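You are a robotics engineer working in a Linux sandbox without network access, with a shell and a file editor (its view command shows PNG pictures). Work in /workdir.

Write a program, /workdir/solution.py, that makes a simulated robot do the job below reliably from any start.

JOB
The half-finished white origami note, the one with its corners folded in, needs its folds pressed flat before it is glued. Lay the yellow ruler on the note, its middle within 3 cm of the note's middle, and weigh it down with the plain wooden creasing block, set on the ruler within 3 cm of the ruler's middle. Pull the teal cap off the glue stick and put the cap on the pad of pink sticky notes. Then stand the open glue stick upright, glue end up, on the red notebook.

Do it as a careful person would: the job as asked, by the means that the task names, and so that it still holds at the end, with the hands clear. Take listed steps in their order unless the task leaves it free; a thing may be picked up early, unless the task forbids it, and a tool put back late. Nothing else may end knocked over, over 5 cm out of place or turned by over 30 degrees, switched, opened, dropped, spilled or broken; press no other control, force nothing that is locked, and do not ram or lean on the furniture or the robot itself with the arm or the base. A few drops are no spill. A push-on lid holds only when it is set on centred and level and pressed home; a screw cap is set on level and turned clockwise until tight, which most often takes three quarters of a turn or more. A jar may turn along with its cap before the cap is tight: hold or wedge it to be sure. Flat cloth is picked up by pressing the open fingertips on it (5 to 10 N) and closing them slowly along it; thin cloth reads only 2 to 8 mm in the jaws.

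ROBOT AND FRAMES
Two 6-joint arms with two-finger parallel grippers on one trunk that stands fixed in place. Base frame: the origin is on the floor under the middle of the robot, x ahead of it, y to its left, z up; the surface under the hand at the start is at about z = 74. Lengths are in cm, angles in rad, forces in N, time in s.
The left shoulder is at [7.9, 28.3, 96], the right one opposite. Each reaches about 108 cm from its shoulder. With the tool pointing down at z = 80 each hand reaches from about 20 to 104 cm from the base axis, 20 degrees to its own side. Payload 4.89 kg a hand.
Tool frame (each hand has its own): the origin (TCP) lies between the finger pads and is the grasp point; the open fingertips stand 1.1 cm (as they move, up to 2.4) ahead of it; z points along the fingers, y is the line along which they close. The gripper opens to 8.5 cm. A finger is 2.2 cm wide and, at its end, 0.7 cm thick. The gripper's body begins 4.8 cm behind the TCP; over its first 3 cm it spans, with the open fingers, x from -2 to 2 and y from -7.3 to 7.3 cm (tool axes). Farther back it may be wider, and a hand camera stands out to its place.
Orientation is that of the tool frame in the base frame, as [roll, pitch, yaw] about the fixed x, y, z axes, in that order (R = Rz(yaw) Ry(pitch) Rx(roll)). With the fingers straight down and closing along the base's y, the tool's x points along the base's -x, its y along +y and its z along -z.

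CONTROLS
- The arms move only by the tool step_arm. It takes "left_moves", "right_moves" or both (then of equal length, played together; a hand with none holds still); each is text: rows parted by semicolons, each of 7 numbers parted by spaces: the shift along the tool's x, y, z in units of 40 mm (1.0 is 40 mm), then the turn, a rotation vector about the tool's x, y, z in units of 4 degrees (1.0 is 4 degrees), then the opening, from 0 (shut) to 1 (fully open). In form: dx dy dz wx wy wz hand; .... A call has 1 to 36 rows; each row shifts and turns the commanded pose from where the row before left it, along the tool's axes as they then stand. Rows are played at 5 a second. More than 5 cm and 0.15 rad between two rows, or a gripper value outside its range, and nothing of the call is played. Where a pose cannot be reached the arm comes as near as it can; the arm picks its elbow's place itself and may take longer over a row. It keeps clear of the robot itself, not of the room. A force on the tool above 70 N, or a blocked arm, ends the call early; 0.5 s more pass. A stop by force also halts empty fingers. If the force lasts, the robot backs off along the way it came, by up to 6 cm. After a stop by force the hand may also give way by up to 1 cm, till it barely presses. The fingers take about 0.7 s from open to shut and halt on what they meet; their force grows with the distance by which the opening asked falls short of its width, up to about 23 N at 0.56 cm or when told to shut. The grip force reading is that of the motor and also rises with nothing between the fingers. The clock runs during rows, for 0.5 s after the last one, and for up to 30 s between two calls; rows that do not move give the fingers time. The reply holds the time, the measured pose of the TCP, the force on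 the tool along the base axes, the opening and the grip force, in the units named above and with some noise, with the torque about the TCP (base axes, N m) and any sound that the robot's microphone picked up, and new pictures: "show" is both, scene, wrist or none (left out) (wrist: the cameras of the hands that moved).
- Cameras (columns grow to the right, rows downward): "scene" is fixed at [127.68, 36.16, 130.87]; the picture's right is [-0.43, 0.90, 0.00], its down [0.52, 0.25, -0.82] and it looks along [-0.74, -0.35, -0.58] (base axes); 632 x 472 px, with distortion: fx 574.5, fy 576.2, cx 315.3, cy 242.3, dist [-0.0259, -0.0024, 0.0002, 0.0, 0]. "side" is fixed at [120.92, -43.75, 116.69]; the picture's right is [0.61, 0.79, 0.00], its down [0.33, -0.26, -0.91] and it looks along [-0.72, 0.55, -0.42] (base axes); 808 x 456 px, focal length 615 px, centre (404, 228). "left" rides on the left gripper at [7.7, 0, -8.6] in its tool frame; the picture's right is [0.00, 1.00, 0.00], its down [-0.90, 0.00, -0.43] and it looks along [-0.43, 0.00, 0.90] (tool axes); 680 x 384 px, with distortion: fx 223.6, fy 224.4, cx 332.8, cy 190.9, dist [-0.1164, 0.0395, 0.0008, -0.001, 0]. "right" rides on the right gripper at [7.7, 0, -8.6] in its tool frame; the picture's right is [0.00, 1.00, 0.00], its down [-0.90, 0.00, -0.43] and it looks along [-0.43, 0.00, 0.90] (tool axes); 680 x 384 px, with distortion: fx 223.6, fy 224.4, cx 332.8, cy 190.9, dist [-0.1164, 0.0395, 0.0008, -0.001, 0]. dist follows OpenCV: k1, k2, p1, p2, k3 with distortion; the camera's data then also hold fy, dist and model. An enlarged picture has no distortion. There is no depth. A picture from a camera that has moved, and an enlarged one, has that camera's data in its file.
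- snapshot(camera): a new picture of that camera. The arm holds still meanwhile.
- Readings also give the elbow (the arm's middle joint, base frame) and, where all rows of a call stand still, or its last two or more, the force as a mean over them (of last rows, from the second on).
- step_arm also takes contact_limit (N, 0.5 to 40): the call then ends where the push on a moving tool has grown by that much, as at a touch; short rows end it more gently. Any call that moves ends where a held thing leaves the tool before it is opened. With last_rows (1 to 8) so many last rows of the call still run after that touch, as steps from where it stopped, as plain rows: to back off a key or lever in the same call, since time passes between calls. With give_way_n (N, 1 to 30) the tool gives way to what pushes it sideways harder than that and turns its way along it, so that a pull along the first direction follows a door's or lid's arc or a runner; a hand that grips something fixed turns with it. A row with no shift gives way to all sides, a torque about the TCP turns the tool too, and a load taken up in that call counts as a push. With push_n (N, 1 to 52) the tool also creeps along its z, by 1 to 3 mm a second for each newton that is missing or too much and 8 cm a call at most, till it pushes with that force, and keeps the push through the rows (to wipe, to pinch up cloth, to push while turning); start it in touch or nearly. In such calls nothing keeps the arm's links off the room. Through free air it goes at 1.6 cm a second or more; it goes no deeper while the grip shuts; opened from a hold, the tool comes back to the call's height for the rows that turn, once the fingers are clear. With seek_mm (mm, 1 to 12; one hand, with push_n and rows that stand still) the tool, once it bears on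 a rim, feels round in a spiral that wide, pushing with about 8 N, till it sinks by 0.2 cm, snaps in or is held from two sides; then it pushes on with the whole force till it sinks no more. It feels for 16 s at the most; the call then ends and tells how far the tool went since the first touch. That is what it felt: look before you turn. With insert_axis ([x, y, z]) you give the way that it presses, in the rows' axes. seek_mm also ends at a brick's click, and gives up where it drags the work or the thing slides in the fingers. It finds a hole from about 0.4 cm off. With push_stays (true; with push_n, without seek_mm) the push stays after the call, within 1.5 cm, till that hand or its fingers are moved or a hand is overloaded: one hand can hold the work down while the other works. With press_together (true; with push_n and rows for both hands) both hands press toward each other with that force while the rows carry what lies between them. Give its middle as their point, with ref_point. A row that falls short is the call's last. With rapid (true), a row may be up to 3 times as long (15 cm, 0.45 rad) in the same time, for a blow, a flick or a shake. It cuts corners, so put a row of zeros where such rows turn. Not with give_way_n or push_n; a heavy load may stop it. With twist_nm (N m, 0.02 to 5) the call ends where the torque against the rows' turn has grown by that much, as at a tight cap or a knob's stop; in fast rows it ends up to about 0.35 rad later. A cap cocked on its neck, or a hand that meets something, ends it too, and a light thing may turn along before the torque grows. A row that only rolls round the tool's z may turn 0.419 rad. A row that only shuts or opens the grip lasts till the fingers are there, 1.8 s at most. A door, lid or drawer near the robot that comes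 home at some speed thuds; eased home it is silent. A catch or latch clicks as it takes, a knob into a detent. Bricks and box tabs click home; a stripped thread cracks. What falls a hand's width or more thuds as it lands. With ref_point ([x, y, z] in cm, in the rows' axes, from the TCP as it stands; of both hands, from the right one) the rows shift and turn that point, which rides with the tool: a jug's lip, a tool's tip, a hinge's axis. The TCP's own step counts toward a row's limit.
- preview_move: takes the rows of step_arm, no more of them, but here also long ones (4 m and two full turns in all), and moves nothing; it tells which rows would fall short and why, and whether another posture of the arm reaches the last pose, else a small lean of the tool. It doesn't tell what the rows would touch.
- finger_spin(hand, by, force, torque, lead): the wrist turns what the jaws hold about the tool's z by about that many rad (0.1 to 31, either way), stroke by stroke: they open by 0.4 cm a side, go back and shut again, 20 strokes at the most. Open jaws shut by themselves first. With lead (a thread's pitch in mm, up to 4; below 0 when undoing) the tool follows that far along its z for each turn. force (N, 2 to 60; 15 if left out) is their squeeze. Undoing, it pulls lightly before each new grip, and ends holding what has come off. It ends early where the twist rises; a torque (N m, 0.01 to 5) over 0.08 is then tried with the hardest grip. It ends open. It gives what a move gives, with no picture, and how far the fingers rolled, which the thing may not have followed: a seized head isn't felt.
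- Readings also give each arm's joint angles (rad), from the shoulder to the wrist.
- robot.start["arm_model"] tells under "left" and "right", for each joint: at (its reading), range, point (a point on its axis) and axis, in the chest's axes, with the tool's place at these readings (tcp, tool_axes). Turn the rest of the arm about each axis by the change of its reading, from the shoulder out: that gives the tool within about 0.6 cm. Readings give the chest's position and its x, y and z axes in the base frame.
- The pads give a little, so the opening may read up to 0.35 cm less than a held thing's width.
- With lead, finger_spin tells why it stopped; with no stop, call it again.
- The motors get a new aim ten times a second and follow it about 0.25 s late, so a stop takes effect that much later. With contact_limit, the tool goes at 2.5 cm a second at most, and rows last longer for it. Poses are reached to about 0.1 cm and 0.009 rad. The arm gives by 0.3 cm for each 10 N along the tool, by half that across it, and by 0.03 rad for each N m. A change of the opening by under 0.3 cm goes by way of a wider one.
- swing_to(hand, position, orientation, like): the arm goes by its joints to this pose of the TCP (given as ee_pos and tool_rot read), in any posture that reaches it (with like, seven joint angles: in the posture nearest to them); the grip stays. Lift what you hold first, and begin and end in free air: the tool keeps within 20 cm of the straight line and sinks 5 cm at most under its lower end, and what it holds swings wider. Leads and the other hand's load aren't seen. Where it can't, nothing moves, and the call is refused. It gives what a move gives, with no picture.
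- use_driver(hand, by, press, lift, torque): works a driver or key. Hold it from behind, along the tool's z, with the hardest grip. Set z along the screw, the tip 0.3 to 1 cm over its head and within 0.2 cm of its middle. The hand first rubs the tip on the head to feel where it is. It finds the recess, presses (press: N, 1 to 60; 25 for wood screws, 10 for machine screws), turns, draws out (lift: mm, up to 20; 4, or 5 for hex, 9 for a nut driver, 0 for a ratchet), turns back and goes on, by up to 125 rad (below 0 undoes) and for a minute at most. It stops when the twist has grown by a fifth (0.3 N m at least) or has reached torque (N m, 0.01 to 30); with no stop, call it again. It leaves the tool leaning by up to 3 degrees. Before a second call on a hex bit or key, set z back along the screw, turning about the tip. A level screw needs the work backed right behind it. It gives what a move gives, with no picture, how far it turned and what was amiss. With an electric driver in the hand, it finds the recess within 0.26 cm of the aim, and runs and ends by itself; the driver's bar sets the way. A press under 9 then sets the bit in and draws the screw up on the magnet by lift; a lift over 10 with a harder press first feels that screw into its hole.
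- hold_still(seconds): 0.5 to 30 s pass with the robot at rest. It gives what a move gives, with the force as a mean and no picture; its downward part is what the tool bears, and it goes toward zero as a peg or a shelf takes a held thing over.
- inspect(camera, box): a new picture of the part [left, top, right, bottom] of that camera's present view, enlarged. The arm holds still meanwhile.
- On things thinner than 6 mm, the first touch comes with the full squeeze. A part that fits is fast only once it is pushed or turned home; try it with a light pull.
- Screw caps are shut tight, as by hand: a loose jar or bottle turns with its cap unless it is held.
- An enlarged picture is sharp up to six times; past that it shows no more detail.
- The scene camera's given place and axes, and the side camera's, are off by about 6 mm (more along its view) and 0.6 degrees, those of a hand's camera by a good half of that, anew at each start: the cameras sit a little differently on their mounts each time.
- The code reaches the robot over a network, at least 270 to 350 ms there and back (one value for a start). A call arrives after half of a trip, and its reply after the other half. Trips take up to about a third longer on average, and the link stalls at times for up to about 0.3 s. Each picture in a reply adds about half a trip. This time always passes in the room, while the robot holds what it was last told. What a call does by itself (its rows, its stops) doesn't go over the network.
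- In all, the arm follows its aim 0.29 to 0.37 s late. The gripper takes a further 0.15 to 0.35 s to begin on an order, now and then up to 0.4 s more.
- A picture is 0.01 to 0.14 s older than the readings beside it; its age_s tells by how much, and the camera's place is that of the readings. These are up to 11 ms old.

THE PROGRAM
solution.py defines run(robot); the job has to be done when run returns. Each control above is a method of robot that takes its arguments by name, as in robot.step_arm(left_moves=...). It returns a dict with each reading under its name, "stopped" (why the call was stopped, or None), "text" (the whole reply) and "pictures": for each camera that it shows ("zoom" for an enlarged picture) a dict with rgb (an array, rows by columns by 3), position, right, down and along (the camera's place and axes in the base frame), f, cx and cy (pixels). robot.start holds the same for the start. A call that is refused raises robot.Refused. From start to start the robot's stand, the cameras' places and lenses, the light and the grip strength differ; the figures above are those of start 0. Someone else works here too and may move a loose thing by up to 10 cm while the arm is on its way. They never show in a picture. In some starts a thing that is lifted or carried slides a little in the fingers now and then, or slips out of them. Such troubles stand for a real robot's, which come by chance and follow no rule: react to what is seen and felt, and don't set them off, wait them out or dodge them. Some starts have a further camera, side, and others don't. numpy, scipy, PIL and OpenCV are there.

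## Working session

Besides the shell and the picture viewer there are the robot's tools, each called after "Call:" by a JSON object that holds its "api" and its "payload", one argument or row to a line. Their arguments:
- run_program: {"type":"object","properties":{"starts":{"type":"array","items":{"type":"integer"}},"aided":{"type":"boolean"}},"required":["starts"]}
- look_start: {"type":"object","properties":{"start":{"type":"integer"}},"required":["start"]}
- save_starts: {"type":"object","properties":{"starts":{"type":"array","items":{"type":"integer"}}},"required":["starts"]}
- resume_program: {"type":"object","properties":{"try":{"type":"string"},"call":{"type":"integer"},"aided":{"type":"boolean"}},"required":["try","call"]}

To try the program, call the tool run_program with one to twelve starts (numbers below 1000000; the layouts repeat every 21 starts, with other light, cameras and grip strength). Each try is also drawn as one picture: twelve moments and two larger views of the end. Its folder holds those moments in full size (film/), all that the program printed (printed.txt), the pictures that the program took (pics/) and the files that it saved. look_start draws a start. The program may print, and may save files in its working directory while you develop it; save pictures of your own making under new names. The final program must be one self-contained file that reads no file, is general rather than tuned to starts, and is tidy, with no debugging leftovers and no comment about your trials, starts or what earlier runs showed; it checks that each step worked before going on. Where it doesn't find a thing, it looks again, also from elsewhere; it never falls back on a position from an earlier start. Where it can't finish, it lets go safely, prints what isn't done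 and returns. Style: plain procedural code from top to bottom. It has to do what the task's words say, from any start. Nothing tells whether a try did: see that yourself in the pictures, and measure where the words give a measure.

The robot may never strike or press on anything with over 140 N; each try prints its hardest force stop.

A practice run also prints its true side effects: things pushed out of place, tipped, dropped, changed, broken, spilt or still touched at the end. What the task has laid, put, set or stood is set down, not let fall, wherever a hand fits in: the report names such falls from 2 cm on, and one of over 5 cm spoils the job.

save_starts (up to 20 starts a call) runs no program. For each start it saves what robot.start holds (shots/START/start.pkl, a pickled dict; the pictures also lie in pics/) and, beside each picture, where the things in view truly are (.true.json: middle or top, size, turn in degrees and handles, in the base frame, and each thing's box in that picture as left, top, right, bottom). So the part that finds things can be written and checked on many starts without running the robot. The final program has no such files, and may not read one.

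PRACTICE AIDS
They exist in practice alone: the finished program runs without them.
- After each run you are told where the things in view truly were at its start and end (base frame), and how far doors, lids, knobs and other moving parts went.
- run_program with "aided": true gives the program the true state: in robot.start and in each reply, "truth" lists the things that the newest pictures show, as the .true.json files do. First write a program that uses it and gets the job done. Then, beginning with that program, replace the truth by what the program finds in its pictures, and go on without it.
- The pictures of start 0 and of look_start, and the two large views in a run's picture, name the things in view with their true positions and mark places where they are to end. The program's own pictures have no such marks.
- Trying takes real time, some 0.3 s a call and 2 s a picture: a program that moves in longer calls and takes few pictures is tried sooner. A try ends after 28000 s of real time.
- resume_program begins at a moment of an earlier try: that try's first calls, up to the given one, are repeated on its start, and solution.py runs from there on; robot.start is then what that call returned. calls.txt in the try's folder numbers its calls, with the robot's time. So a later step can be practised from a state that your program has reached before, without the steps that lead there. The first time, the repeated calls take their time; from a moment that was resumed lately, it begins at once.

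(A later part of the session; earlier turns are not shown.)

```bash
cd /workdir; cat src/f_job.py
```

```text
# ---------------------------------------------------------------- the job

def note_cap_off(xy):
    """From here on the glue stick is two things."""
    places["open stick"] = places.pop("capped stick")
    places["cap"] = dict(xy=np.array(xy[:2]), yaw=0.0, z=DESK_Z, lying=False, camera=None)
    taken_up.add("cap")


def calibrate_cameras(robot):
    """Take the white balance of the cameras, and find how the hands' cameras sit on their mounts."""
    start = {hand: make_view(hand, robot.start["pictures"][hand]) for hand in HANDS}
    make_view("scene", robot.start["pictures"]["scene"])
    for hand in HANDS:
        travel(robot, hand, VIEWPOINTS[0][hand], within=3)
    for view in look(robot, *HANDS)[:2]:
        calibrate(view["camera"], [start[view["camera"]], view])


def survey(robot):
    """Look over the desk, from one viewpoint after another, till every thing has been seen."""
    missing = [*FLAT, "open stick", "cap"] if "cap" in places else [*FLAT, "capped stick"]
    earlier_views = []
    for viewpoint in VIEWPOINTS:
        # The hand that has to go outward goes first, to make way for the other.
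        leftward = sum(viewpoint[hand][1] - stance(hand)[1] for hand in HANDS) > 0
        for hand in HANDS if leftward else HANDS[::-1]:
            opening[hand] = FULL_OPENING
            travel(robot, hand, viewpoint[hand], within=3)
        views = look(robot, *HANDS)
        for name in list(missing):
            near = places.get(name)
            seen = detect(views, name, near)
            if not seen and viewpoint is VIEWPOINTS[-1]:
                seen = detect(earlier_views + views, name)
            if name == "capped stick" and near and near.get("pulled"):
                bare = detect(views, "open stick", near)
                if bare and (not seen or bare["backing"] > seen["backing"]):
                    places[name] = bare
                    note_cap_off(bare["xy"])
                    return survey(robot)
            if seen:
                places[name] = seen
                missing.remove(name)
        if not missing:
            break
        earlier_views += views[:2]
    if any(name not in places or places[name]["camera"] is None for name in missing):
        raise Trouble("not in sight: " + ", ".join(missing))
    if not desk_marks:
        desk_marks.extend(footprint(name, places[name]) for name in FLAT)
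        align(views[-1])


def rests_on(name, target):
    """Whether a thing was set down on its target and has been seen sitting well there."""
    place = places.get(name)
    if not place or not place["camera"] or name in taken_up or target not in laid_before(name):
        return False
    if name in FLAT:
        return distance(place["xy"], places[target]["xy"]) < 2.2 and depth_inside(target, place["xy"]) > 0.6
    return depth_inside(target, place["xy"]) > 1.0 and (name == "cap" or not place["lying"])


def stand_stick_up(robot, name):
    """Stand a fallen glue stick on the desk or, where no hand can, lay it so that one can."""
    hand = handiest(name)
    take(robot, hand, name)
    thing, pose = held[hand], stance(hand)
    if thing["tilt"] < 0:
        thing.update(tilt=thing["tilt"] + 90,
                     base=(foot_and_axis(name, places[name])[0] - pose[:3]) @ tool_axes(*pose[3:]))
        put_aside(robot, hand, [EASY_YAW[hand] + turn for turn in (-45, 0, 45)])
    else:
        put_aside(robot, hand, [-90, 90])


def pull_cap(robot, foot, pose):
    """While the left hand holds the stick on the desk, the right one pulls the cap straight up."""
    set_jaws(robot, "right", 5.0)
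    travel(robot, "right", backed(pose, 9))
    if move(robot, "right", pose, step=1.0, touch=5):
        raise Trouble("the fingers met something beside the cap")
    places["capped stick"]["pulled"] = True
    close_on(robot, "right", "cap", dict(xy=foot[:2], yaw=0.0, z=foot[2] + ROUND["capped stick"][-1][0], lying=False))
    if move(robot, "right", shifted(stance("right"), 3.8 * UP), step=0.4, touch=35, within=0.5):
        raise Trouble("the cap doesn't come off")
    if now["left_grip_width"] < 1.8:
        raise Trouble("the stick came up with its cap")
    note_cap_off(foot)
    held["left"]["name"] = "open stick"
    move(robot, "right", shifted(stance("right"), -7 * heading(pose[3])), step=1.5, within=1)


def roll_block_back(robot, hand):
    """Lean the block off its narrow side, back toward where it fell from, and let it settle flat."""
    pose = stance(hand)
    way = np.copysign(1, (let_go_at.get("block", pose[:3]) - pose[:3]) @ heading(pose[3] + 90))
    set_jaws(robot, hand, 3.6)
    move(robot, hand, shifted(pose, 1.3 * UP), step=1.0)
    close_on(robot, hand, "block", places["block"])
    carry(robot, hand, best_way(hand, ways_onto_desk(hand, [0]), FULL_OPENING))
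    play(robot, hand, [[0, 0, 0, 1.25 * way, 0, 0, 0]] * 10)
    play(robot, hand, [[*(-0.06 * UP @ hand_pose(hand)[1]), 0, 0, 0, 0]] * 24, contact_limit=3)
    set_jaws(robot, hand, 3.2)
    play(robot, hand, [[0, 0, -0.15, 0, 0, 0, opening[hand] / FULL_OPENING]] * 8)
    release(robot, hand)


def fetch(robot, hand, name):
    """Take a thing with this hand, or do what has to be done first. Tells whether the hand has it."""
    if name in STICKS and places[name]["lying"]:
        stand_stick_up(robot, name)
        return False
    taker = handiest(name, favourite=hand)
    take(robot, taker, name)
    if name == "block" and held[taker]["width"] < 2.7:
        roll_block_back(robot, taker)
    elif taker != hand:
        halfway = (places[name]["xy"] + VIEWPOINTS[0][hand][:2]) / 2
        put_aside(robot, taker, stance(taker)[3] + np.array([0, -45, 45]), near=halfway)
    return hand in held


def lay_ruler(robot):
    """Lay the ruler on the note, once no block is on it."""
    if "ruler" in laid_before("block") and depth_inside("ruler", places["block"]["xy"]) > -1:
        if fetch(robot, "right", "block"):
            put_aside(robot, "right", [0, 45, 90])
    elif fetch(robot, "right", "ruler"):
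        put(robot, "right", "note")


def set_block(robot):
    if fetch(robot, "right", "block"):
        put(robot, "right", "ruler")


def put_cap_on_pad(robot):
    """Pull the cap and put it on the pad. A stick that only the left hand reaches is brought nearer first."""
    if "cap" in places:
        if fetch(robot, "right", "cap"):
            put(robot, "right", "pad")
    elif fetch(robot, "left", "capped stick"):
        foot = in_base(stance("left"), held["left"]["base"])
        pose = cap_grip(foot, stance("left")[3])
        if reachable("right", pose):
            pull_cap(robot, foot, pose)
            put(robot, "right", "pad")
            release(robot, "left")
        else:
            put_aside(robot, "left", [-90, -60])


def stand_stick_on_notebook(robot):
    if fetch(robot, "left", "open stick"):
        put(robot, "left", "notebook")


STEPS = [
    ("ruler", "note", lay_ruler),
    ("block", "ruler", set_block),
    ("cap", "pad", put_cap_on_pad),
    ("open stick", "notebook", stand_stick_on_notebook),
]
ROUNDS = 24


def run(robot):
    """Look over the desk and do the first step that isn't done, again and again till none is left."""
    for table in (now, places, desk_marks, held, taken_up, let_go_at, aims, failed_grips, gains, mount_error,
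                  picture_shift):
        table.clear()
    now.update(robot.start)
    opening.update({hand: FULL_OPENING for hand in HANDS})
    for rounds_left in range(ROUNDS, -1, -1):
        try:
            if not mount_error:
                calibrate_cameras(robot)
            survey(robot)
            undone = [action for name, target, action in STEPS if not rests_on(name, target)]
            if not undone or not rounds_left:
                break
            undone[0](robot)
        except (Trouble, robot.Refused) as trouble:
            print(f"Trouble: {trouble}")
            let_go(robot)
    undone = [f"the {name} is not on the {target}" for name, target, _ in STEPS if not rests_on(name, target)]
    print("Not done: " + "; ".join(undone) if undone else "All done.")
```

```bash
cd /workdir; cat src/a_head.py src/b_geom.py; cat dev/logger.py; cat ed.py
```

```text
"""Weigh the folded note down with ruler and block, uncap the glue stick, put cap and stick away.

Lengths are in cm and angles in degrees, in the robot's base frame. A thing's place is a dict with
xy, yaw, z (height of its underside) and, for round things, lying; for the ruler, slope.
A hand's pose is an array of x, y, z, yaw and tilt (see tool_axes).
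"""
import itertools

import cv2
import numpy as np
from scipy.optimize import minimize
from scipy.spatial import ConvexHull
from scipy.spatial.transform import Rotation

DESK_Z = 74.0
DESK_MIDDLE = np.array([75.0, 0.0])
TRAVEL_Z = 95.0
FULL_OPENING = 8.5
FAR_LOOK, CLOSE_LOOK = 15, 9  # how far short of a grip the hand stops to look
UP = np.array([0.0, 0.0, 1.0])
HANDS = ("left", "right")


def rectangle(length, width):
    return np.array([[-1, -1], [1, -1], [1, 1], [-1, 1]]) * [length / 2, width / 2]


NOTE_OUTLINE = np.array([[-14, -6.6], [14, -6.6], [14, -1], [3.3, 9.6], [-3.3, 9.6], [-14, -1]])
FLAP_CORNER = (3.3, -1)  # the free corner of a folded-in flap, in the note's axes; the other is its mirror image
FLAP_HEIGHT = 2.1

# Flat things: outline about the middle, height, colour, and the turn after which they look the same.
FLAT = {
    "note": dict(outline=NOTE_OUTLINE, height=0.2, colour="white", period=360),
    "notebook": dict(outline=rectangle(21.0, 15.5), height=1.3, colour="red", period=180),
    "pad": dict(outline=rectangle(7.6, 7.6), height=1.0, colour="pink", period=90),
    "ruler": dict(outline=rectangle(31.2, 3.4), height=0.35, colour="yellow", period=180),
    "block": dict(outline=rectangle(8.3, 3.1), height=2.3, colour="wood", period=180),
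}

# Round things: sections (from, to, radius, colour) along the axis, starting at the foot.
RADIUS = 1.25
ROUND = {
    "capped stick": [(0, 1.0, 1.2, "teal"), (1.0, 6.6, RADIUS, "pale"), (6.6, 9.7, RADIUS, "teal")],
    "open stick": [(0, 1.0, 1.2, "teal"), (1.0, 6.6, RADIUS, "pale"), (6.6, 9.0, 1.0, "pale")],
    "cap": [(0, 3.1, RADIUS, "teal")],
}

# Colours: ranges of hue (-90 to 270), saturation and value. Further ranges are the colour in glare.
ANY = (-999, 999)
COLOURS = {
    "yellow": [((41, 70), (0.36, 2), (0.12, 2)), ((47, 70), (0.17, 2), (0.85, 2))],
    "wood": [((28, 42), (0.2, 0.66), (0.12, 2)), ((30, 46), (0.13, 0.4), (0.85, 2))],
    "white": [(ANY, (-1, 0.14), (0.5, 2))],
    "pink": [((-80, -2), (0.04, 0.42), (0.3, 2)), ((-10, 9), (0.1, 0.33), (0.8, 2)), (ANY, (-1, 0.13), (0.97, 2))],
    "red": [((-18, 9.5), (0.16, 2), (0.06, 2))],
    "teal": [((160, 205), (0.16, 2), (0.03, 2))],
    "pale": [(ANY, (-1, 0.48), (0.1, 2))],
}
FLOOR_TINT = np.array([1.015, 1.005, 0.98], np.float32)

STICKS = ("capped stick", "open stick")
CAP_GRIP_HEIGHT = 8.6

# Poses of the hands: out of the other one's way, and for looking over the desk.
PARKED = {"left": (60, 52, 102, 0, 0), "right": (60, -45, 102, 0, 0)}
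VIEWPOINTS = [
    {"left": (74, 26, 102, 0, 0), "right": (80, -12, 102, 0, 0)},
    {"left": (62, 36, 100, -25, 5), "right": (64, -14, 100, 25, 5)},
    {"left": (86, 18, 98, -15, 10), "right": (86, -24, 98, 15, 10)},
]
EASY_YAW = {"left": -35, "right": 20}

now = {}  # the robot's latest readings
opening = {}  # the opening last asked of each gripper
places = {}  # where each thing was last seen, in the order of their laying down
desk_marks = []  # points known to be on the desk: the corners of the flat things as they were first seen
held = {}  # what each hand holds, and how
taken_up = set()  # things that were taken up and have not been set down since
let_go_at = {}  # where each thing last left the fingers
aims = {}  # the pose at which each hand is about to take hold
failed_grips = []  # poses at which taking hold didn't work
gains = {}  # white balance of each camera
mount_error = {}  # how far each hand camera sits from its stated place, in tool axes
picture_shift = {}  # how far the fixed camera's picture lies from where its stated pose puts it, in pixels


class Trouble(Exception):
    """A step didn't go as planned."""


# ---------------------------------------------------------------- geometry

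def heading(yaw):
    return np.array([np.cos(np.radians(yaw)), np.sin(np.radians(yaw)), 0.0])


def bearing(vector):
    return np.degrees(np.arctan2(vector[1], vector[0]))


def wrap(angle, period=360):
    return (angle + period / 2) % period - period / 2


def turned(points, yaw):
    return np.asarray(points) @ np.array([heading(yaw)[:2], heading(yaw + 90)[:2]])


def at(xy, z):
    return np.array([xy[0], xy[1], z], float)


def distance(a, b):
    return float(np.linalg.norm(np.asarray(a)[:2] - np.asarray(b)[:2]))


def corners(xs, ys, zs):
    return np.array(list(itertools.product(xs, ys, zs)), float)


def tool_axes(yaw, tilt=0.0):
    """Fingers pointing down, leant toward `yaw` by `tilt`, closing across `yaw`."""
    z = np.sin(np.radians(tilt)) * heading(yaw) - np.cos(np.radians(tilt)) * UP
    y = heading(yaw + 90)
    return np.column_stack([np.cross(y, z), y, z])


def other_hand(hand):
    return "right" if hand == "left" else "left"


def hand_pose(hand):
    return np.array(now[hand + "_ee_pos"], float), Rotation.from_euler("xyz", now[hand + "_tool_rot"]).as_matrix()


def stance(hand):
    """The hand's present pose."""
    tcp, axes = hand_pose(hand)
    yaw = wrap(bearing(axes[:, 1]) - 90)
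    return np.append(tcp, [yaw, np.degrees(np.arctan2(axes[:, 2] @ heading(yaw), -axes[2, 2]))])


def pose_for(point, yaw, tilt, offset):
    """The pose that brings `offset` (in tool axes) to `point`."""
    return np.append(point - tool_axes(yaw, tilt) @ offset, [wrap(yaw), tilt])


def in_base(pose, points):
    return pose[:3] + points @ tool_axes(*pose[3:]).T


def shifted(pose, shift):
    return pose + np.append(shift, [0, 0])


def backed(pose, length):
    return shifted(pose, -length * tool_axes(*pose[3:])[:, 2])


def at_height(pose, z):
    return shifted(pose, (z - pose[2]) * UP)


def tip_reach(width):
    """How far the fingertips stand ahead of the TCP at this opening."""
    return float(np.interp(width, [0, 3.4, 5.0, 5.7, 7.0, 8.5], [2.38, 2.31, 2.1, 1.98, 1.65, 1.1]))


def gripper_parts(width):
    """Convex pieces of the fingers and the palm, in tool axes."""
    half, tip = width / 2, tip_reach(width)
    pad = corners((-1.1, 1.1), (half, half + 1.3), (tip, tip - 3.8))
    links = np.vstack([corners((-1.7, 1.7), (half - 0.2, half + 3.3), (tip - 4.0, tip - 5.0)),
                       corners((-1.9, 1.9), (0.7, 7.0), (-7.6,))])
    palm = corners((-1.3, 1.3), (-3, 3), (-5.4, -8))
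    return [pad, pad * [1, -1, 1], links, links * [1, -1, 1], palm]


def wrist_parts():
    """Convex pieces of the hand's camera, its plug and the gripper's body, in tool axes."""
    return [corners((6.6, 9.8), (-1.4, 1.4), (-8.1, -11.3)), corners((-5.3, -3.1), (-1.3, 1.3), (-8.3, -12.1)),
            corners((-3.7, 3.7), (-3.7, 3.7), (-9.8, -20))]


def footprint(name, place):
    return (turned(FLAT[name]["outline"], place["yaw"]) + place["xy"]).astype(np.float32)


def body_parts(name, place):
    """Convex pieces (corner points, colour) of a thing at a place."""
    if name in FLAT:
        thing = FLAT[name]
        bottom = np.column_stack([footprint(name, place), place["z"] + place.get("slope", 0) * thing["outline"][:, 0]])
        return [(np.vstack([bottom, bottom + thing["height"] * UP]), thing["colour"])]
    foot, axis = foot_and_axis(name, place)
    across = heading(place["yaw"] + 90)
    angles = np.linspace(0, 2 * np.pi, 16, endpoint=False)[:, None]
    ring = np.cos(angles) * across + np.sin(angles) * np.cross(axis, across)
    return [(np.vstack([foot + start * axis + radius * ring, foot + end * axis + radius * ring]), colour)
            for start, end, radius, colour in ROUND[name]]


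def foot_and_axis(name, place):
    if not place["lying"]:
        return at(place["xy"], place["z"]), UP
    axis = heading(place["yaw"])
    return at(place["xy"], place["z"] + RADIUS) - axis * ROUND[name][-1][1] / 2, axis


def depth_inside(name, xy):
    """Distance of a point from the edge of a flat thing: positive inside, negative outside."""
    return cv2.pointPolygonTest(footprint(name, places[name]), (float(xy[0]), float(xy[1])), True)


def abreast(place, other):
    """The place slid along its own length till it is level with the other."""
    along = heading(place["yaw"])[:2]
    return dict(place, xy=place["xy"] + (other["xy"] - place["xy"]) @ along * along)


def laid_before(name):
    return list(itertools.takewhile(lambda other: other != name, places))


def support_z(name, xy):
    """Height of the surface that this thing would rest on here."""
    return max([places[other]["z"] + FLAT[other]["height"] for other in laid_before(name)
                if other in FLAT and depth_inside(other, xy) > 0], default=DESK_Z)


def settled(name, place):
    """The place at the height of what is under it. The ruler may lie aslant on something."""
    if name != "ruler":
        return dict(place, z=support_z(name, place["xy"]))
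    marks = np.linspace(*np.sort(FLAT[name]["outline"][:2, 0]), 21)
    heights = np.array([max(support_z(name, place["xy"] + turned([mark, side], place["yaw"])) for side in (-1, 1))
                        for mark in marks])
    z, slope = min(((max(heights - slope * marks), slope) for slope in np.linspace(-0.16, 0.16, 33)),
                   key=lambda line: line[0] + 0.1 * abs(line[1]))
    return dict(place, z=z, slope=slope)


def arm_chain(hand, joints):
    """TCP, tool axes, joint points and joint axes at these joint angles."""
    model = now["arm_model"][hand]
    turn, shift = np.array(now["chest axes"], float).T, np.array(now["chest position"], float)
    points, axes = [], []
    for point, axis, rest, angle in zip(np.array(model["point"]), np.array(model["axis"]), model["at"], joints):
        points.append(turn @ point + shift)
        axes.append(turn @ axis)
        joint = cv2.Rodrigues(axis * (angle - rest))[0]
        turn, shift = turn @ joint, shift + turn @ (point - joint @ point)
    return turn @ model["tcp"] + shift, turn @ np.array(model["tool_axes"]).T, np.array(points), np.array(axes)


# ---- development logging (not part of the final program)
import pickle, copy, time, traceback
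np.set_printoptions(precision=2, suppress=True, linewidth=200)
LOG = open("log.txt", "w")
TRUE = {}
TNAME = {'ruler': 'ruler', 'note': 'folded note', 'block': 'creasing block', 'pad': 'sticky notes', 'notebook': 'notebook',
         'capped stick': 'glue stick', 'open stick': 'glue stick', 'cap': 'glue stick cap'}
CALLS = [0]
def log(*a):
    LOG.write(" ".join(map(str, a)) + "\n"); LOG.flush()
_print = print
def print(*a):
    log("PRINT", *a); _print("[%d]" % CALLS[0], *a)
class Proxy:
    def __init__(self, robot):
        self.r = robot; self.start = robot.start; self.Refused = robot.Refused
    def step_arm(self, **k):
        r = self.r.step_arm(**k); CALLS[0] += 1
        if "show" in k:
            TRUE.clear(); TRUE.update({t["name"]: t for t in r.get("truth", [])})
        hs = [h for h in HANDS if h + "_moves" in k]
        keep = dict(now); now.update(r)
        log("  %d t%.1f" % (CALLS[0], r["time"]), *["%s%d %s w%.2f F%s" % (h[0].upper(), k[h + "_moves"].count(";") + 1, stance(h), r[h + "_grip_width"], r[h + "_force"]) for h in hs],
            k.get("show", ""), k.get("contact_limit", ""), (r["stopped"] or "")[:70], *[l for l in r["text"].split("\n") if "sound" in l or "short" in l or "heard" in l])
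        if "show" in k:
            pickle.dump(dict(now={a: b for a, b in now.items() if a != "text"}, places=places, held=held, gains=gains, mount_error=mount_error),
                        open("look%03d.pkl" % CALLS[0], "wb"))
        now.clear(); now.update(keep)
        return r
    def __getattr__(self, n):
        return getattr(self.r, n)
_detect = detect
def detect(views, name, near=None):
    t0 = time.process_time(); p = _detect(views, name, near); t = TRUE.get(TNAME[name])
    tr = ""
    if t:
        c = np.array(t["centre"], float)
        if name == "note" and "corners" in t:
            k = np.array(t["corners"]); c[:2] += .53 * heading(bearing(k[1] - k[0]) + 90)[:2]
        tr = "TRUE %s yaw %s tilt %s" % (c, t.get("yaw"), t.get("tilt")) + (" err %.2f" % distance(c, p["xy"]) if p else "")
    log("DET", CALLS[0], name, "near" if near else "glob", p and "%s z%.1f yaw %.0f %s %s s%.2f b%.2f" % (p["xy"], p["z"], p["yaw"], "LYING" if p.get("lying") else "", p["camera"], p["score"], p["backing"]), tr, "%.1fs" % (time.process_time() - t0))
    return p
def _wrap(n):
    f = globals()[n]
    def g(*a, **k):
        log("CALL", n, *[x for x in a[1:]]); return f(*a, **k)
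    globals()[n] = g
for _n in ("take", "carry", "lower", "release", "survey", "pull_cap", "stand_stick_up", "let_go"):
    _wrap(_n)
_run = run
def run(robot):
    try:
        _run(Proxy(robot))
    except Exception:
        log(traceback.format_exc()); raise
def sub(f,*pairs):
    s=open('src/'+f).read()
    for a,b in pairs:
        assert s.count(a)==1,(f,a,s.count(a))
        s=s.replace(a,b)
    open('src/'+f,'w').write(s)
def between(f,a,b,new):
    s=open('src/'+f).read();i=s.index(a);j=s.index(b,i) if b else len(s)
    open('src/'+f,'w').write(s[:i]+new+s[j:])
```

```bash
cd /workdir; cat src/c_see.py
```

```text
# ---------------------------------------------------------------- seeing

def project(view, points):
    """Pixels of base-frame points; points behind the camera land far outside the picture."""
    local = (np.asarray(points) - view["position"]) @ view["axes"]
    pixels = view["centre"] + view["f"] * local[..., :2] / np.maximum(local[..., 2:], 0.5)
    return np.where(local[..., 2:] > 0.5, pixels, -9999.0).astype(np.float32)


def back_project(view, pixel, z):
    ray = view["axes"] @ np.append((np.asarray(pixel) - view["centre"]) / view["f"], 1)
    return (view["position"] + ray * (z - view["position"][2]) / min(ray[2], -1e-3))[:2]


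def sample(image, pixels):
    grid = np.asarray(pixels, np.float32)
    if grid.ndim == 2:
        return cv2.remap(image, grid[None], None, cv2.INTER_LINEAR)[0]
    return cv2.remap(image, grid, None, cv2.INTER_LINEAR)


def white_balance(rgb):
    """Gains that give the room's grey floor and walls their own tint."""
    pixels = rgb.reshape(-1, 3).astype(np.float32) + 0.5
    pixels = pixels[(pixels.max(1) > 40) & (pixels.max(1) < 235)]
    # Beside the warm desk they are the bluest part of the picture, whatever its cast.
    blueness = pixels[:, 2] / pixels[:, 0]
    grey = pixels[blueness >= np.percentile(blueness, 75)]
    for _ in range(3):
        gain = np.median(grey.mean(1, keepdims=True) / grey, axis=0)
        grey = pixels[(pixels * gain).min(1) > 0.75 * (pixels * gain).max(1)]
    return FLOOR_TINT * gain


def make_view(camera, picture):
    """A picture freed of distortion and colour cast, with a mask of what the robot doesn't hide."""
    margin = 20
    height, width = picture["rgb"].shape[:2]
    f, cx, cy = picture["f"], picture["cx"], picture["cy"]
    lens = np.array([[f, 0, cx], [0, picture.get("fy", f), cy], [0, 0, 1]])
    pinhole = np.array([[f, 0, cx + margin], [0, f, cy + margin], [0, 0, 1]])
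    maps = cv2.initUndistortRectifyMap(lens, np.array(picture.get("dist", np.zeros(5)), float), None, pinhole,
                                       (width + 2 * margin, height + 2 * margin), cv2.CV_32FC1)
    raw = picture["rgb"].astype(np.float32) / 255
    if camera not in gains:
        gains[camera] = white_balance(picture["rgb"])
    burnt_out = np.clip((raw - 0.92) / 0.06, 0, 1)
    raw *= gains[camera]
    raw = np.minimum(raw + burnt_out * (raw.max(2, keepdims=True) - raw), 1)
    rgb = cv2.GaussianBlur(cv2.remap(raw, *maps, cv2.INTER_LINEAR, borderMode=cv2.BORDER_REPLICATE), (0, 0), 0.7)
    hsv = cv2.cvtColor(rgb, cv2.COLOR_RGB2HSV)
    hsv[..., 0] = (hsv[..., 0] + 90) % 360 - 90
    view = dict(camera=camera, f=f, centre=pinhole[:2, 2] + picture_shift.get(camera, 0),
                position=np.array(picture["position"], float),
                axes=np.column_stack([picture["right"], picture["down"], picture["along"]]),
                tone=np.sqrt(rgb), hsv=hsv, colours={},
                free=cv2.remap(np.ones((height, width), np.float32), *maps, cv2.INTER_NEAREST))
    if camera in HANDS:
        view["hand_pose"], view["width"] = hand_pose(camera), now[camera + "_grip_width"]
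        view["position"] += view["hand_pose"][1] @ mount_error.get(camera, np.zeros(3))
    mask_robot(view)
    return view


def mask_robot(view):
    for hand in HANDS:
        tcp, axes = hand_pose(hand)
        parts = gripper_parts(now[hand + "_grip_width"]) + held.get(hand, {}).get("parts", [])
        pieces = [tcp + part @ axes.T for part in parts]
        if hand != view["camera"]:
            pieces += [tcp + part @ axes.T for part in wrist_parts()]
            joints = np.vstack([arm_chain(hand, now[hand + "_joint angles"])[2][2:], tcp - 13 * axes[:, 2]])
            ball = corners((-4, 4), (-4, 4), (-4, 4))
            for a, b in zip(joints, joints[1:]):
                pieces += [point + ball for point in np.linspace(a, b, 9)]
        for piece in pieces:
            pixels = project(view, piece)
            if pixels.min() > -9000:
                cv2.fillConvexPoly(view["free"], cv2.convexHull(pixels).astype(np.int32), 0)
    view["free"] = cv2.erode(view["free"], np.ones((5, 5), np.uint8))


def colour_map(view, colour):
    """For each pixel, from 0 to 1, how well it has this colour."""
    if colour not in view["colours"]:
        ranges = np.array(COLOURS[colour], np.float32)[:, None, None]
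        inside = np.minimum(view["hsv"] - ranges[..., 0], ranges[..., 1] - view["hsv"])
        view["colours"][colour] = np.clip(inside / np.float32([5, 0.08, 0.06]) + 0.5, 0, 1).prod(3).max(0)
    return view["colours"][colour]


def visible(view, name):
    """For each pixel, how far it can tell anything about this thing, which others may lie on."""
    result = view["free"]
    for other, colour in (("ruler", "yellow"), ("block", "wood"), ("cap", "teal")):
        if name in FLAT and other in places and name in laid_before(other) \
                and depth_inside(name, places[other]["xy"]) > -(15 if other == "ruler" else 4):
            cover = cv2.morphologyEx(colour_map(view, colour), cv2.MORPH_OPEN, np.ones((5, 5), np.uint8))
            result = result * (1 - cover)
    return result


def calibrate(hand, views):
    """Find where the hand's camera really sits, from the outlines of its own fingertips."""
    steps = np.linspace(0.1, 0.9, 9)[:, None]
    edges = []
    for view in views:
        tcp, axes = view["hand_pose"]
        half, tip = view["width"] / 2, tip_reach(view["width"])
        path = np.array([[1.1, half + 0.72, tip], [1.1, half, tip], [-1.1, half, tip], [-1.1, half, tip - 3.4]])
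        for side in (-1, 1):
            for a, b in zip(path * [1, side, 1], path[1:] * [1, side, 1]):
                points = tcp + (a + steps * (b - a)) @ axes.T
                along = np.diff(project(view, points[[0, -1]]), axis=0)[0]
                outward = side * np.array([-along[1], along[0]]) / np.linalg.norm(along)
                edges.append((view, points, outward))

    def contrast(shifts, gap):
        total = -0.1 * len(edges) * (shifts ** 2).sum(1)
        for view, points, outward in edges:
            pixels = project(view, points - (shifts @ view["hand_pose"][1].T)[:, None])
            rise = (sample(view["tone"], pixels + gap * outward) - sample(view["tone"], pixels - gap * outward))[..., 0]
            total = total + (rise / (np.abs(rise) + 0.2)).mean(1)
        return total

    best = np.zeros(3)
    for span, gap in ((1.2, 3.0), (0.3, 1.5), (0.08, 1.5)):
        shifts = best + corners(*[np.linspace(-span, span, 17)] * 3)
        best = shifts[np.argmax(contrast(shifts, gap))]
    mount_error[hand] = best
    for view in views:
        view["position"] += view["hand_pose"][1] @ best


def edge_strength(view, colour, seen, inner, outer):
    """For pairs of pixels, how clearly a thing of this colour ends between them."""
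    change = np.linalg.norm(sample(view["tone"], inner) - sample(view["tone"], outer), axis=-1)
    match = sample(colour_map(view, colour), inner) - sample(colour_map(view, colour), outer)
    return (0.5 * match + change / (change + 0.15)) * sample(seen, inner) * sample(seen, outer)


def outline_contrast(view, name, place, seen, gap):
    """How sharply the picture changes across the outline that the thing would have at this place."""
    total = 0.0
    for points, colour in body_parts(name, place):
        hull = cv2.convexHull(project(view, points))[:, 0]
        sides = np.roll(hull, -1, axis=0) - hull
        lengths = np.linalg.norm(sides, axis=1) + 1e-6
        ends = np.cumsum(lengths)
        marks = (np.arange(240) + 0.5) / 240 * ends[-1]
        side = np.searchsorted(ends, marks)
        pixels = hull[side] + sides[side] * (1 - (ends[side] - marks) / lengths[side])[:, None]
        outward = gap * sides[side][:, ::-1] * [1, -1] / lengths[side, None]
        total += edge_strength(view, colour, seen, pixels - outward, pixels + outward).mean()
    return total


def refine(view, name, place):
    """Shift and turn a rough place till its outline lies on the picture's edges."""
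    seen = visible(view, name)
    arm = np.ptp(FLAT[name]["outline"][:, 0]) / 2 if name in FLAT else ROUND[name][-1][1] / 2

    def moved(change):
        return dict(place, xy=place["xy"] + change[:2], yaw=place["yaw"] + np.degrees(change[2] / arm))

    for gap, size in ((3.0, 0.4), (1.5, 0.15)):
        if name in FLAT:
            pixel, place = project(view, at(place["xy"], place["z"])), settled(name, place)
            place["xy"] = back_project(view, pixel, place["z"])
        simplex = size * np.vstack([np.zeros(3), np.eye(3)])
        place = moved(minimize(lambda c: 0.01 * c @ c - outline_contrast(view, name, moved(c), seen, gap), simplex[0],
                               method="Nelder-Mead",
                               options=dict(xatol=0.02, fatol=1e-3, maxfev=120, initial_simplex=simplex)).x)
    return place


def slide_to_ends(view, place, near):
    """Slide the ruler along itself to where its ends show or, with neither in sight, to where it was."""
    seen, half = visible(view, "ruler"), FLAT["ruler"]["outline"][:, 0].max()
    along = heading(place["yaw"]) + place["slope"] * UP
    shifts = np.linspace(-6, 6, 121)
    across = np.linspace(-1, 1, 5)[:, None] * heading(place["yaw"] + 90)
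    middles = at(place["xy"], place["z"] + 0.2) + shifts[:, None, None] * along + across
    scores = np.zeros(len(shifts))
    for end, gap in itertools.product((-1, 1), (0.3, 0.8)):
        inner, outer = (project(view, middles + end * (half + step) * along) for step in (-gap, gap))
        scores += np.maximum(edge_strength(view, "yellow", seen, inner, outer).mean(1) - 0.6, 0)
    if scores.max() > 0.2:
        return dict(place, xy=place["xy"] + shifts[np.argmax(scores)] * along[:2])
    return abreast(place, near) if near and distance(place["xy"], near["xy"]) < 6 else place


def colour_fit(view, name, place):
    """How well the thing's colours fill its outline and stop there, and how much of it is in sight."""
    parts = sorted(body_parts(name, place), key=lambda part: -np.linalg.norm(part[0].mean(0) - view["position"]))
    hulls = [cv2.convexHull(project(view, points))[:, 0] for points, _ in parts]
    low, high = np.vstack(hulls).min(0), np.vstack(hulls).max(0)
    if np.abs([low, high]).max() > 9000:
        return 0.0, 0.0
    rim = int(np.clip(view["f"] / np.linalg.norm(at(place["xy"], place["z"]) - view["position"]), 4, 12))
    left, top = np.maximum(low - rim - 1, 0).astype(int)
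    right, bottom = np.minimum(high + rim + 2, view["free"].shape[::-1]).astype(int)
    if right <= left or bottom <= top:
        return 0.0, 0.0
    window = np.s_[top:bottom, left:right]
    labels = np.zeros((bottom - top, right - left), np.uint8)
    for label, hull in enumerate(hulls, 1):
        cv2.fillConvexPoly(labels, np.round(hull - [left, top]).astype(np.int32), label)
    seen = visible(view, name)[window]
    brush = cv2.getStructuringElement(cv2.MORPH_ELLIPSE, (2 * rim + 1, 2 * rim + 1))
    fits, weights = [], []
    for label, (_, colour) in enumerate(parts, 1):
        inside = seen * (labels == label)
        around = seen * (labels == 0) * cv2.dilate(np.uint8(labels == label), brush)
        colours = colour_map(view, colour)[window]
        spill = (colours * around).sum() / (around.sum() + 1)
        fits.append((colours * inside).sum() / (inside.sum() + 1) - spill * (0.3 if colour == "pale" else 1))
        weights.append(np.sqrt(inside.sum()) + 1e-6)
    area = cv2.contourArea(cv2.convexHull(np.vstack(hulls)))
    return float(np.average(fits, weights=weights)), float((seen * (labels > 0)).sum() / (area + 1))


def flat_guesses(view, name, near):
    """The last known place, and the best two matches of the outline in a top-down map of its colour."""
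    thing, cell = FLAT[name], 0.4
    size = np.linalg.norm(thing["outline"], axis=1).max()
    centre, span = (near["xy"], size + 15) if near else (DESK_MIDDLE, 70)
    z = near["z"] if near else DESK_Z
    ticks = np.arange(-span, span, cell)
    grid = np.dstack(np.meshgrid(centre[0] + ticks, centre[1] + ticks, [z + 0.7 * thing["height"]]))
    pixels = project(view, grid)
    steep = (view["position"][2] - z) / np.linalg.norm(grid - view["position"], axis=2) > 0.1
    seen = sample(visible(view, name), pixels) * steep
    colour = sample(colour_map(view, thing["colour"]), pixels) * seen
    half = int(size / cell) + 6
    yaws, scores = np.arange(0, thing["period"], min(10, np.degrees(0.9 / size))), []
    for yaw in yaws:
        inside = np.zeros((2 * half + 1,) * 2, np.float32)
        outline = np.round((turned(thing["outline"], yaw) / cell + half) * 16).astype(np.int32)
        cv2.fillConvexPoly(inside, outline, 1, shift=4)
        around = cv2.dilate(inside, np.ones((7, 7), np.uint8)) - inside
        hit, sight, spill, rim = (cv2.filter2D(image, -1, kernel / kernel.sum(), borderType=cv2.BORDER_CONSTANT)
                                  for kernel in (inside, around) for image in (colour, seen))
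        scores.append(hit / (sight + 0.1) - spill / (rim + 0.02))
    score = np.max(scores, axis=0) - (0.003 * np.linalg.norm(grid[..., :2] - centre, axis=2) if near else 0)
    guesses = []
    while len(guesses) < 2 and score.max() > 0.25:
        row, column = np.unravel_index(np.argmax(score), score.shape)
        xy = grid[row, column, :2]
        guesses.append(dict(xy=xy, yaw=yaws[np.argmax([s[row, column] for s in scores])], z=z))
        score[np.linalg.norm(grid[..., :2] - xy, axis=2) < 1.2 * size] = 0
    return guesses + [dict(xy=near["xy"], yaw=near["yaw"], z=z)] if near else guesses


def round_guesses(view, name, near):
    """The likeliest places, standing or lying, that put a teal section on a teal patch of the picture."""
    teal = np.uint8(colour_map(view, "teal") * view["free"] > 0.5)
    _, _, stats, middles = cv2.connectedComponentsWithStats(teal)
    start, end = [section[:2] for section in ROUND[name] if section[3] == "teal"][-1]
    level, length = (start + end) / 2, ROUND[name][-1][1]
    standing, lying = [], []
    for pixel in middles[1:][stats[1:, cv2.CC_STAT_AREA] >= 8]:
        for z in DESK_Z + np.array([0, FLAT["pad"]["height"], FLAT["notebook"]["height"]]):
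            standing.append(dict(xy=back_project(view, pixel, z + level), yaw=0.0, z=z, lying=False))
            xy = back_project(view, pixel, z + RADIUS)
            lying += [dict(xy=xy + (length / 2 - level) * heading(yaw)[:2], yaw=yaw, z=z, lying=True)
                      for yaw in range(0, 360, 15)]
    if near:
        standing.append(dict(xy=near["xy"], yaw=0.0, z=support_z(name, near["xy"]), lying=False))
    centre, span = (near["xy"], 15) if near else (DESK_MIDDLE, 70)
    result = []
    for guesses in (standing, lying):
        guesses = [g for g in guesses
                   if distance(g["xy"], centre) < span and abs(support_z(name, g["xy"]) - g["z"]) < 0.25]
        fits = [colour_fit(view, name, guess) for guess in guesses]
        order = np.argsort([-fit * min(1, 2 * sight) for fit, sight in fits])
        result += [guesses[i] for i in order[:2] if fits[i][0] > 0.2]
    return result


def sightings(view, name, near):
    """The places where this view may show the thing, each with a score up to 1."""
    result = []
    for guess in (flat_guesses if name in FLAT else round_guesses)(view, name, near):
        place = refine(view, name, guess)
        if name == "ruler":
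            place = slide_to_ends(view, place, near)
        fit, sight = colour_fit(view, name, place)
        score = fit * min(1, 0.6 + sight / 2) - (0.08 if place.get("lying") else 0)
        if sight > 0.15 and score > 0.25:
            span = np.linalg.norm(at(place["xy"], place["z"]) - view["position"])
            weight = ((score - 0.2) / span) ** 2 * (1 if view["camera"] in HANDS else 0.4)
            result.append(dict(place, score=score, weight=weight, camera=view["camera"]))
    return result


def detect(views, name, near=None):
    """The place on which the views agree best (within some 15 cm of `near`, if given), or None."""
    by_view = [sorted(sightings(view, name, near), key=lambda place: -place["score"]) for view in views]

    def agreeing(place):
        alike = [[other for other in found if other.get("lying") == place.get("lying")
                  and distance(other["xy"], place["xy"]) < 2.5] for found in by_view]
        return [found[0] for found in alike if found]

    def backing(group):
        return sum((place["score"] - 0.2) * (1 if place["camera"] in HANDS else 0.8) for place in group)

    def likelihood(group):
        return backing(group) + (0.08 if near and distance(group[0]["xy"], near["xy"]) < 2.5 else 0)

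    group = max(map(agreeing, itertools.chain(*by_view)), key=likelihood, default=[])
    if backing(group) < (0.2 if near else 0.5):
        return None
    xy = np.average([place["xy"] for place in group], axis=0, weights=[place["weight"] for place in group])
    return dict(max(group, key=lambda place: place["weight"]), xy=xy, backing=backing(group))


def sag_in_fingers(view):
    """How far an upright stick has slid down in the hand whose view this is, by where its teal foot shows."""
    pose, sags = stance(view["camera"]), np.arange(-1, 6, 0.2)
    facing = np.array([heading(pose[3]), heading(pose[3] + 90), UP])
    patch = in_base(pose, held[view["camera"]]["base"]) \
        + corners((-RADIUS,), (-0.6, 0, 0.6), np.linspace(0.1, 0.9, 5)) @ facing
    teal = sample(colour_map(view, "teal"), project(view, patch - sags[:, None, None] * UP)).mean(1)
    return sags[np.argmax(teal)] if teal.max() > 0.3 else 0


def align(view):
    """Shift the fixed camera's picture so that it shows the things where the hands' cameras saw them."""
    shifts = []
    for name, place in places.items():
        seen = detect([view], name, place)
        if seen and place["camera"] in HANDS and distance(seen["xy"], place["xy"]) < 6:
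            shifts.append(project(view, at(seen["xy"], seen["z"])) - project(view, at(place["xy"], place["z"])))
    if len(shifts) >= 3:
        picture_shift[view["camera"]] = np.median(shifts, axis=0)
```

```bash
cd /workdir; cat src/d_plan.py; ls runs | tail -30
```

```text
# ---------------------------------------------------------------- planning

def reachable(hand, pose, spare=0.7):
    """Whether the arm gets to this pose, and `spare` farther out."""
    model = now["arm_model"][hand]
    joints, goal = np.array(model["at"], float), pose[:3] + spare * heading(EASY_YAW[hand])
    for _ in range(80):
        tcp, axes, points, spins = arm_chain(hand, joints)
        miss = np.append(goal - tcp, 30 * Rotation.from_matrix(tool_axes(*pose[3:]) @ axes.T).as_rotvec())
        if np.linalg.norm(miss) < 0.1:
            return abs(pose[3]) < 170
        slopes = np.vstack([np.cross(spins, tcp - points).T, 30 * spins.T]) * (np.ptp(model["range"], axis=1) > 0)
        change = np.linalg.solve(slopes.T @ slopes + np.eye(len(joints)), slopes.T @ miss)
        joints = np.clip(joints + change * 0.3 / max(0.3, np.abs(change).max()), *np.transpose(model["range"]))
    return False


def hand_cloud(hand, width):
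    """Points all over the hand and what it holds, in tool axes."""
    parts = gripper_parts(width) + wrist_parts() + held.get(hand, {}).get("parts", [])
    points = np.vstack([np.linspace(a, b, int(np.linalg.norm(a - b)) + 2)
                        for part in parts for a, b in itertools.combinations(part, 2)])
    return points[np.unique(np.round(points / 0.5), axis=0, return_index=True)[1]]


def obstacles(hand, ignore=()):
    """Face planes of the things on the desk and of the other hand, but for those named in `ignore`."""
    other = other_hand(hand)
    parts = gripper_parts(now[other + "_grip_width"]) + wrist_parts() + held.get(other, {}).get("parts", [])
    bodies = [in_base(stance(other), part) for part in parts if other not in ignore]
    flaps_up = "ruler" in taken_up or distance(places["ruler"]["xy"], places["note"]["xy"]) > 3
    for name in set(places) - set(ignore) - {thing["name"] for thing in held.values()}:
        body = np.vstack([points for points, _ in body_parts(name, places[name])])
        bodies.append(np.vstack([body, body + FLAP_HEIGHT * UP]) if name == "note" and flaps_up else body)
    return [ConvexHull(body).equations for body in bodies]


def clearance(cloud, poses, bodies):
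    """Least distance of the cloud from the bodies over these poses."""
    points = np.vstack([in_base(pose, cloud) for pose in poses])
    return min((points @ planes[:, :3].T + planes[:, 3]).max(1).min() for planes in bodies)


def best_way(hand, ways, width, ignore=()):
    """Of (cost, pose) pairs, the cheapest within reach, counting lack of room as a cost; or None."""
    cloud, bodies = hand_cloud(hand, width), obstacles(hand, ignore)
    best = None
    for cost, pose in sorted(ways, key=lambda way: way[0]):
        if best and cost >= best[0]:
            break
        cost += 8 * max(0, 0.7 - clearance(cloud, [backed(pose, length) for length in (0, 2, 5, 8)], bodies))
        if (not best or cost < best[0]) and reachable(hand, pose):
            best = cost, pose
    return best


def jaw_for(name):
    """How wide the fingers open to go round a thing."""
    return 5.0 if places[name].get("lying") else {"ruler": 5.6, "block": 6.0}.get(name, 7.0)


def cap_grip(foot, left_yaw):
    """The right hand's pose on the cap of a standing stick, facing the left hand that holds the stick."""
    return pose_for(foot + CAP_GRIP_HEIGHT * UP, left_yaw + 180, 38, 1.2 * UP)


def paper_risk(point, yaw):
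    """The cost of shutting the fingertips here: they may catch the note, above all by its flaps."""
    risk = 0
    for side in (-2.4, 2.4):
        xy = (point + side * heading(yaw + 90))[:2]
        x, y = turned(xy - places["note"]["xy"], -places["note"]["yaw"])
        if depth_inside("note", xy) > -1.5:
            risk += 5 if abs(x) > FLAP_CORNER[0] - 1.5 and y > FLAP_CORNER[1] - 1 else 1
    return risk


def best_grip(hand, name):
    """The best (cost, pose) at which this hand can close on a thing, or None."""
    place = places[name]
    base, along = at(place["xy"], place["z"]), heading(place["yaw"])
    lengthwise = (place["yaw"], place["yaw"] + 180)
    # Each way: cost, point on the thing, yaw, tilt, and how far ahead of the TCP that point lies.
    if name == "ruler":
        slant = np.degrees(np.arctan(place["slope"]))
        points = {shift: base + shift * (along + place["slope"] * UP) for shift in np.linspace(-12, 12, 17)}
        ways = [(abs(shift) / 3 + paper_risk(point, yaw), point, yaw, tilt, 2.3)
                for shift, point in points.items() for yaw, tilt in zip(lengthwise, (slant, -slant))]
    elif name == "block":
        ways = [(tilt / 10 + abs(shift), base + shift * along + (0.35 + tilt / 55) * UP, yaw, tilt, 2.3)
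                for shift in (0, -1.5, 1.5, -2.8, 2.8) for tilt in (0, 20, 35) for yaw in lengthwise]
    elif not place["lying"] and name == "capped stick" and hand == "left":
        ways = [(abs(yaw + 90) / 30 if reachable("right", cap_grip(base, yaw), spare=2) else 5,
                 base + 2.5 * UP, yaw, 45, 1.15) for yaw in range(-120, 31, 15)]
    elif not place["lying"]:
        height, tilt = (2.0, 38) if name == "cap" else (2.5, 45)
        ways = [(0, base + height * UP, EASY_YAW[hand] + turn, tilt, 1.15) for turn in range(-90, 91, 15)]
    elif name == "cap":
        ways = [(turn % 180 / 90, base + RADIUS * UP, place["yaw"] + turn, 38, 1.8) for turn in range(0, 360, 90)]
    else:
        point = foot_and_axis(name, place)[0] + 3.5 * along
        ways = [(0, point, place["yaw"], -45, 1.92)]
        ways += [(6 + tilt / 20, point + (tilt - 45) / 70 * UP, yaw, tilt, 1.92)
                 for tilt in (0, 25, 45) for yaw in lengthwise]
    ways = [(cost + abs(wrap(yaw) - EASY_YAW[hand]) / 100, pose_for(point, yaw, tilt, depth * UP))
            for cost, point, yaw, tilt, depth in ways]
    ways = [(cost + sum(2 for failed in failed_grips if np.abs(failed - pose).max() < 3), pose) for cost, pose in ways]
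    return best_way(hand, ways, jaw_for(name), ignore=[name, "note", other_hand(hand)])


def handiest(name, favourite=None):
    """The hand with the better reach and room to take a thing; a favourite yields only to a far better one."""
    costs = {hand: (best_grip(hand, name) or [np.inf])[0] for hand in HANDS}
    return min(HANDS, key=lambda hand: costs[hand] - (6 if hand == favourite else 0))


def ways_onto(hand, target):
    """Poses, with their costs, at which the held thing stands on a flat thing."""
    thing, place = held[hand], places[target]
    top = at(place["xy"], place["z"] + FLAT[target]["height"])
    if thing["name"] in FLAT:
        yaws = [wrap(place["yaw"] - thing["turn"] + half) for half in (0, 180)]
        ways = [(abs(yaw - stance(hand)[3]) / 40, top, yaw) for yaw in yaws]
    else:
        room = FLAT[target]["outline"][:, 1].max() - 2
        ways = [(shift, top - shift * heading(EASY_YAW[hand]), EASY_YAW[hand] + turn)
                for shift in (0, room / 2, room) for turn in range(-90, 91, 15)]
    return [(cost + abs(wrap(yaw) - EASY_YAW[hand]) / 100, pose_for(point, yaw, thing["tilt"], thing["base"]))
            for cost, point, yaw in ways]


def ways_onto_desk(hand, yaws, near=None):
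    """Poses, with their costs, at which the held thing stands on bare desk in reach of both hands."""
    thing = held[hand]
    near = places[thing["name"]]["xy"] if near is None else near
    area = cv2.convexHull(np.vstack(desk_marks))[:, 0]
    ways = []
    for spot in itertools.product(*[np.arange(float(low), high, 2) for low, high in zip(area.min(0), area.max(0))]):
        room = -max(depth_inside(name, spot) for name in FLAT if name != thing["name"])
        if room > 3 and cv2.pointPolygonTest(area, spot, False) > 0 \
                and all(reachable(either, np.append(at(spot, 85), [0, 0]), spare=1) for either in HANDS):
            cost = distance(spot, near) / 10 + max(0, 7 - room) / 2
            ways += [(cost + abs(wrap(yaw) - stance(hand)[3]) / 200,
                      pose_for(at(spot, DESK_Z), yaw, thing["tilt"], thing["base"])) for yaw in yaws]
    return ways
023_start55
024_start55
025_start55
026_start50
026_start52
026_start55
026_start59
027_start59
028_start59
029_start59
030_start59
031_start64
031_start65
031_start66
031_start67
031_start68
031_start69
031_start70
031_start71
031_start72
031_start73
031_start74
031_start75
032_start70
033_start70
034_start70
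035_start68
036_start71
037_start75
038_start75
```

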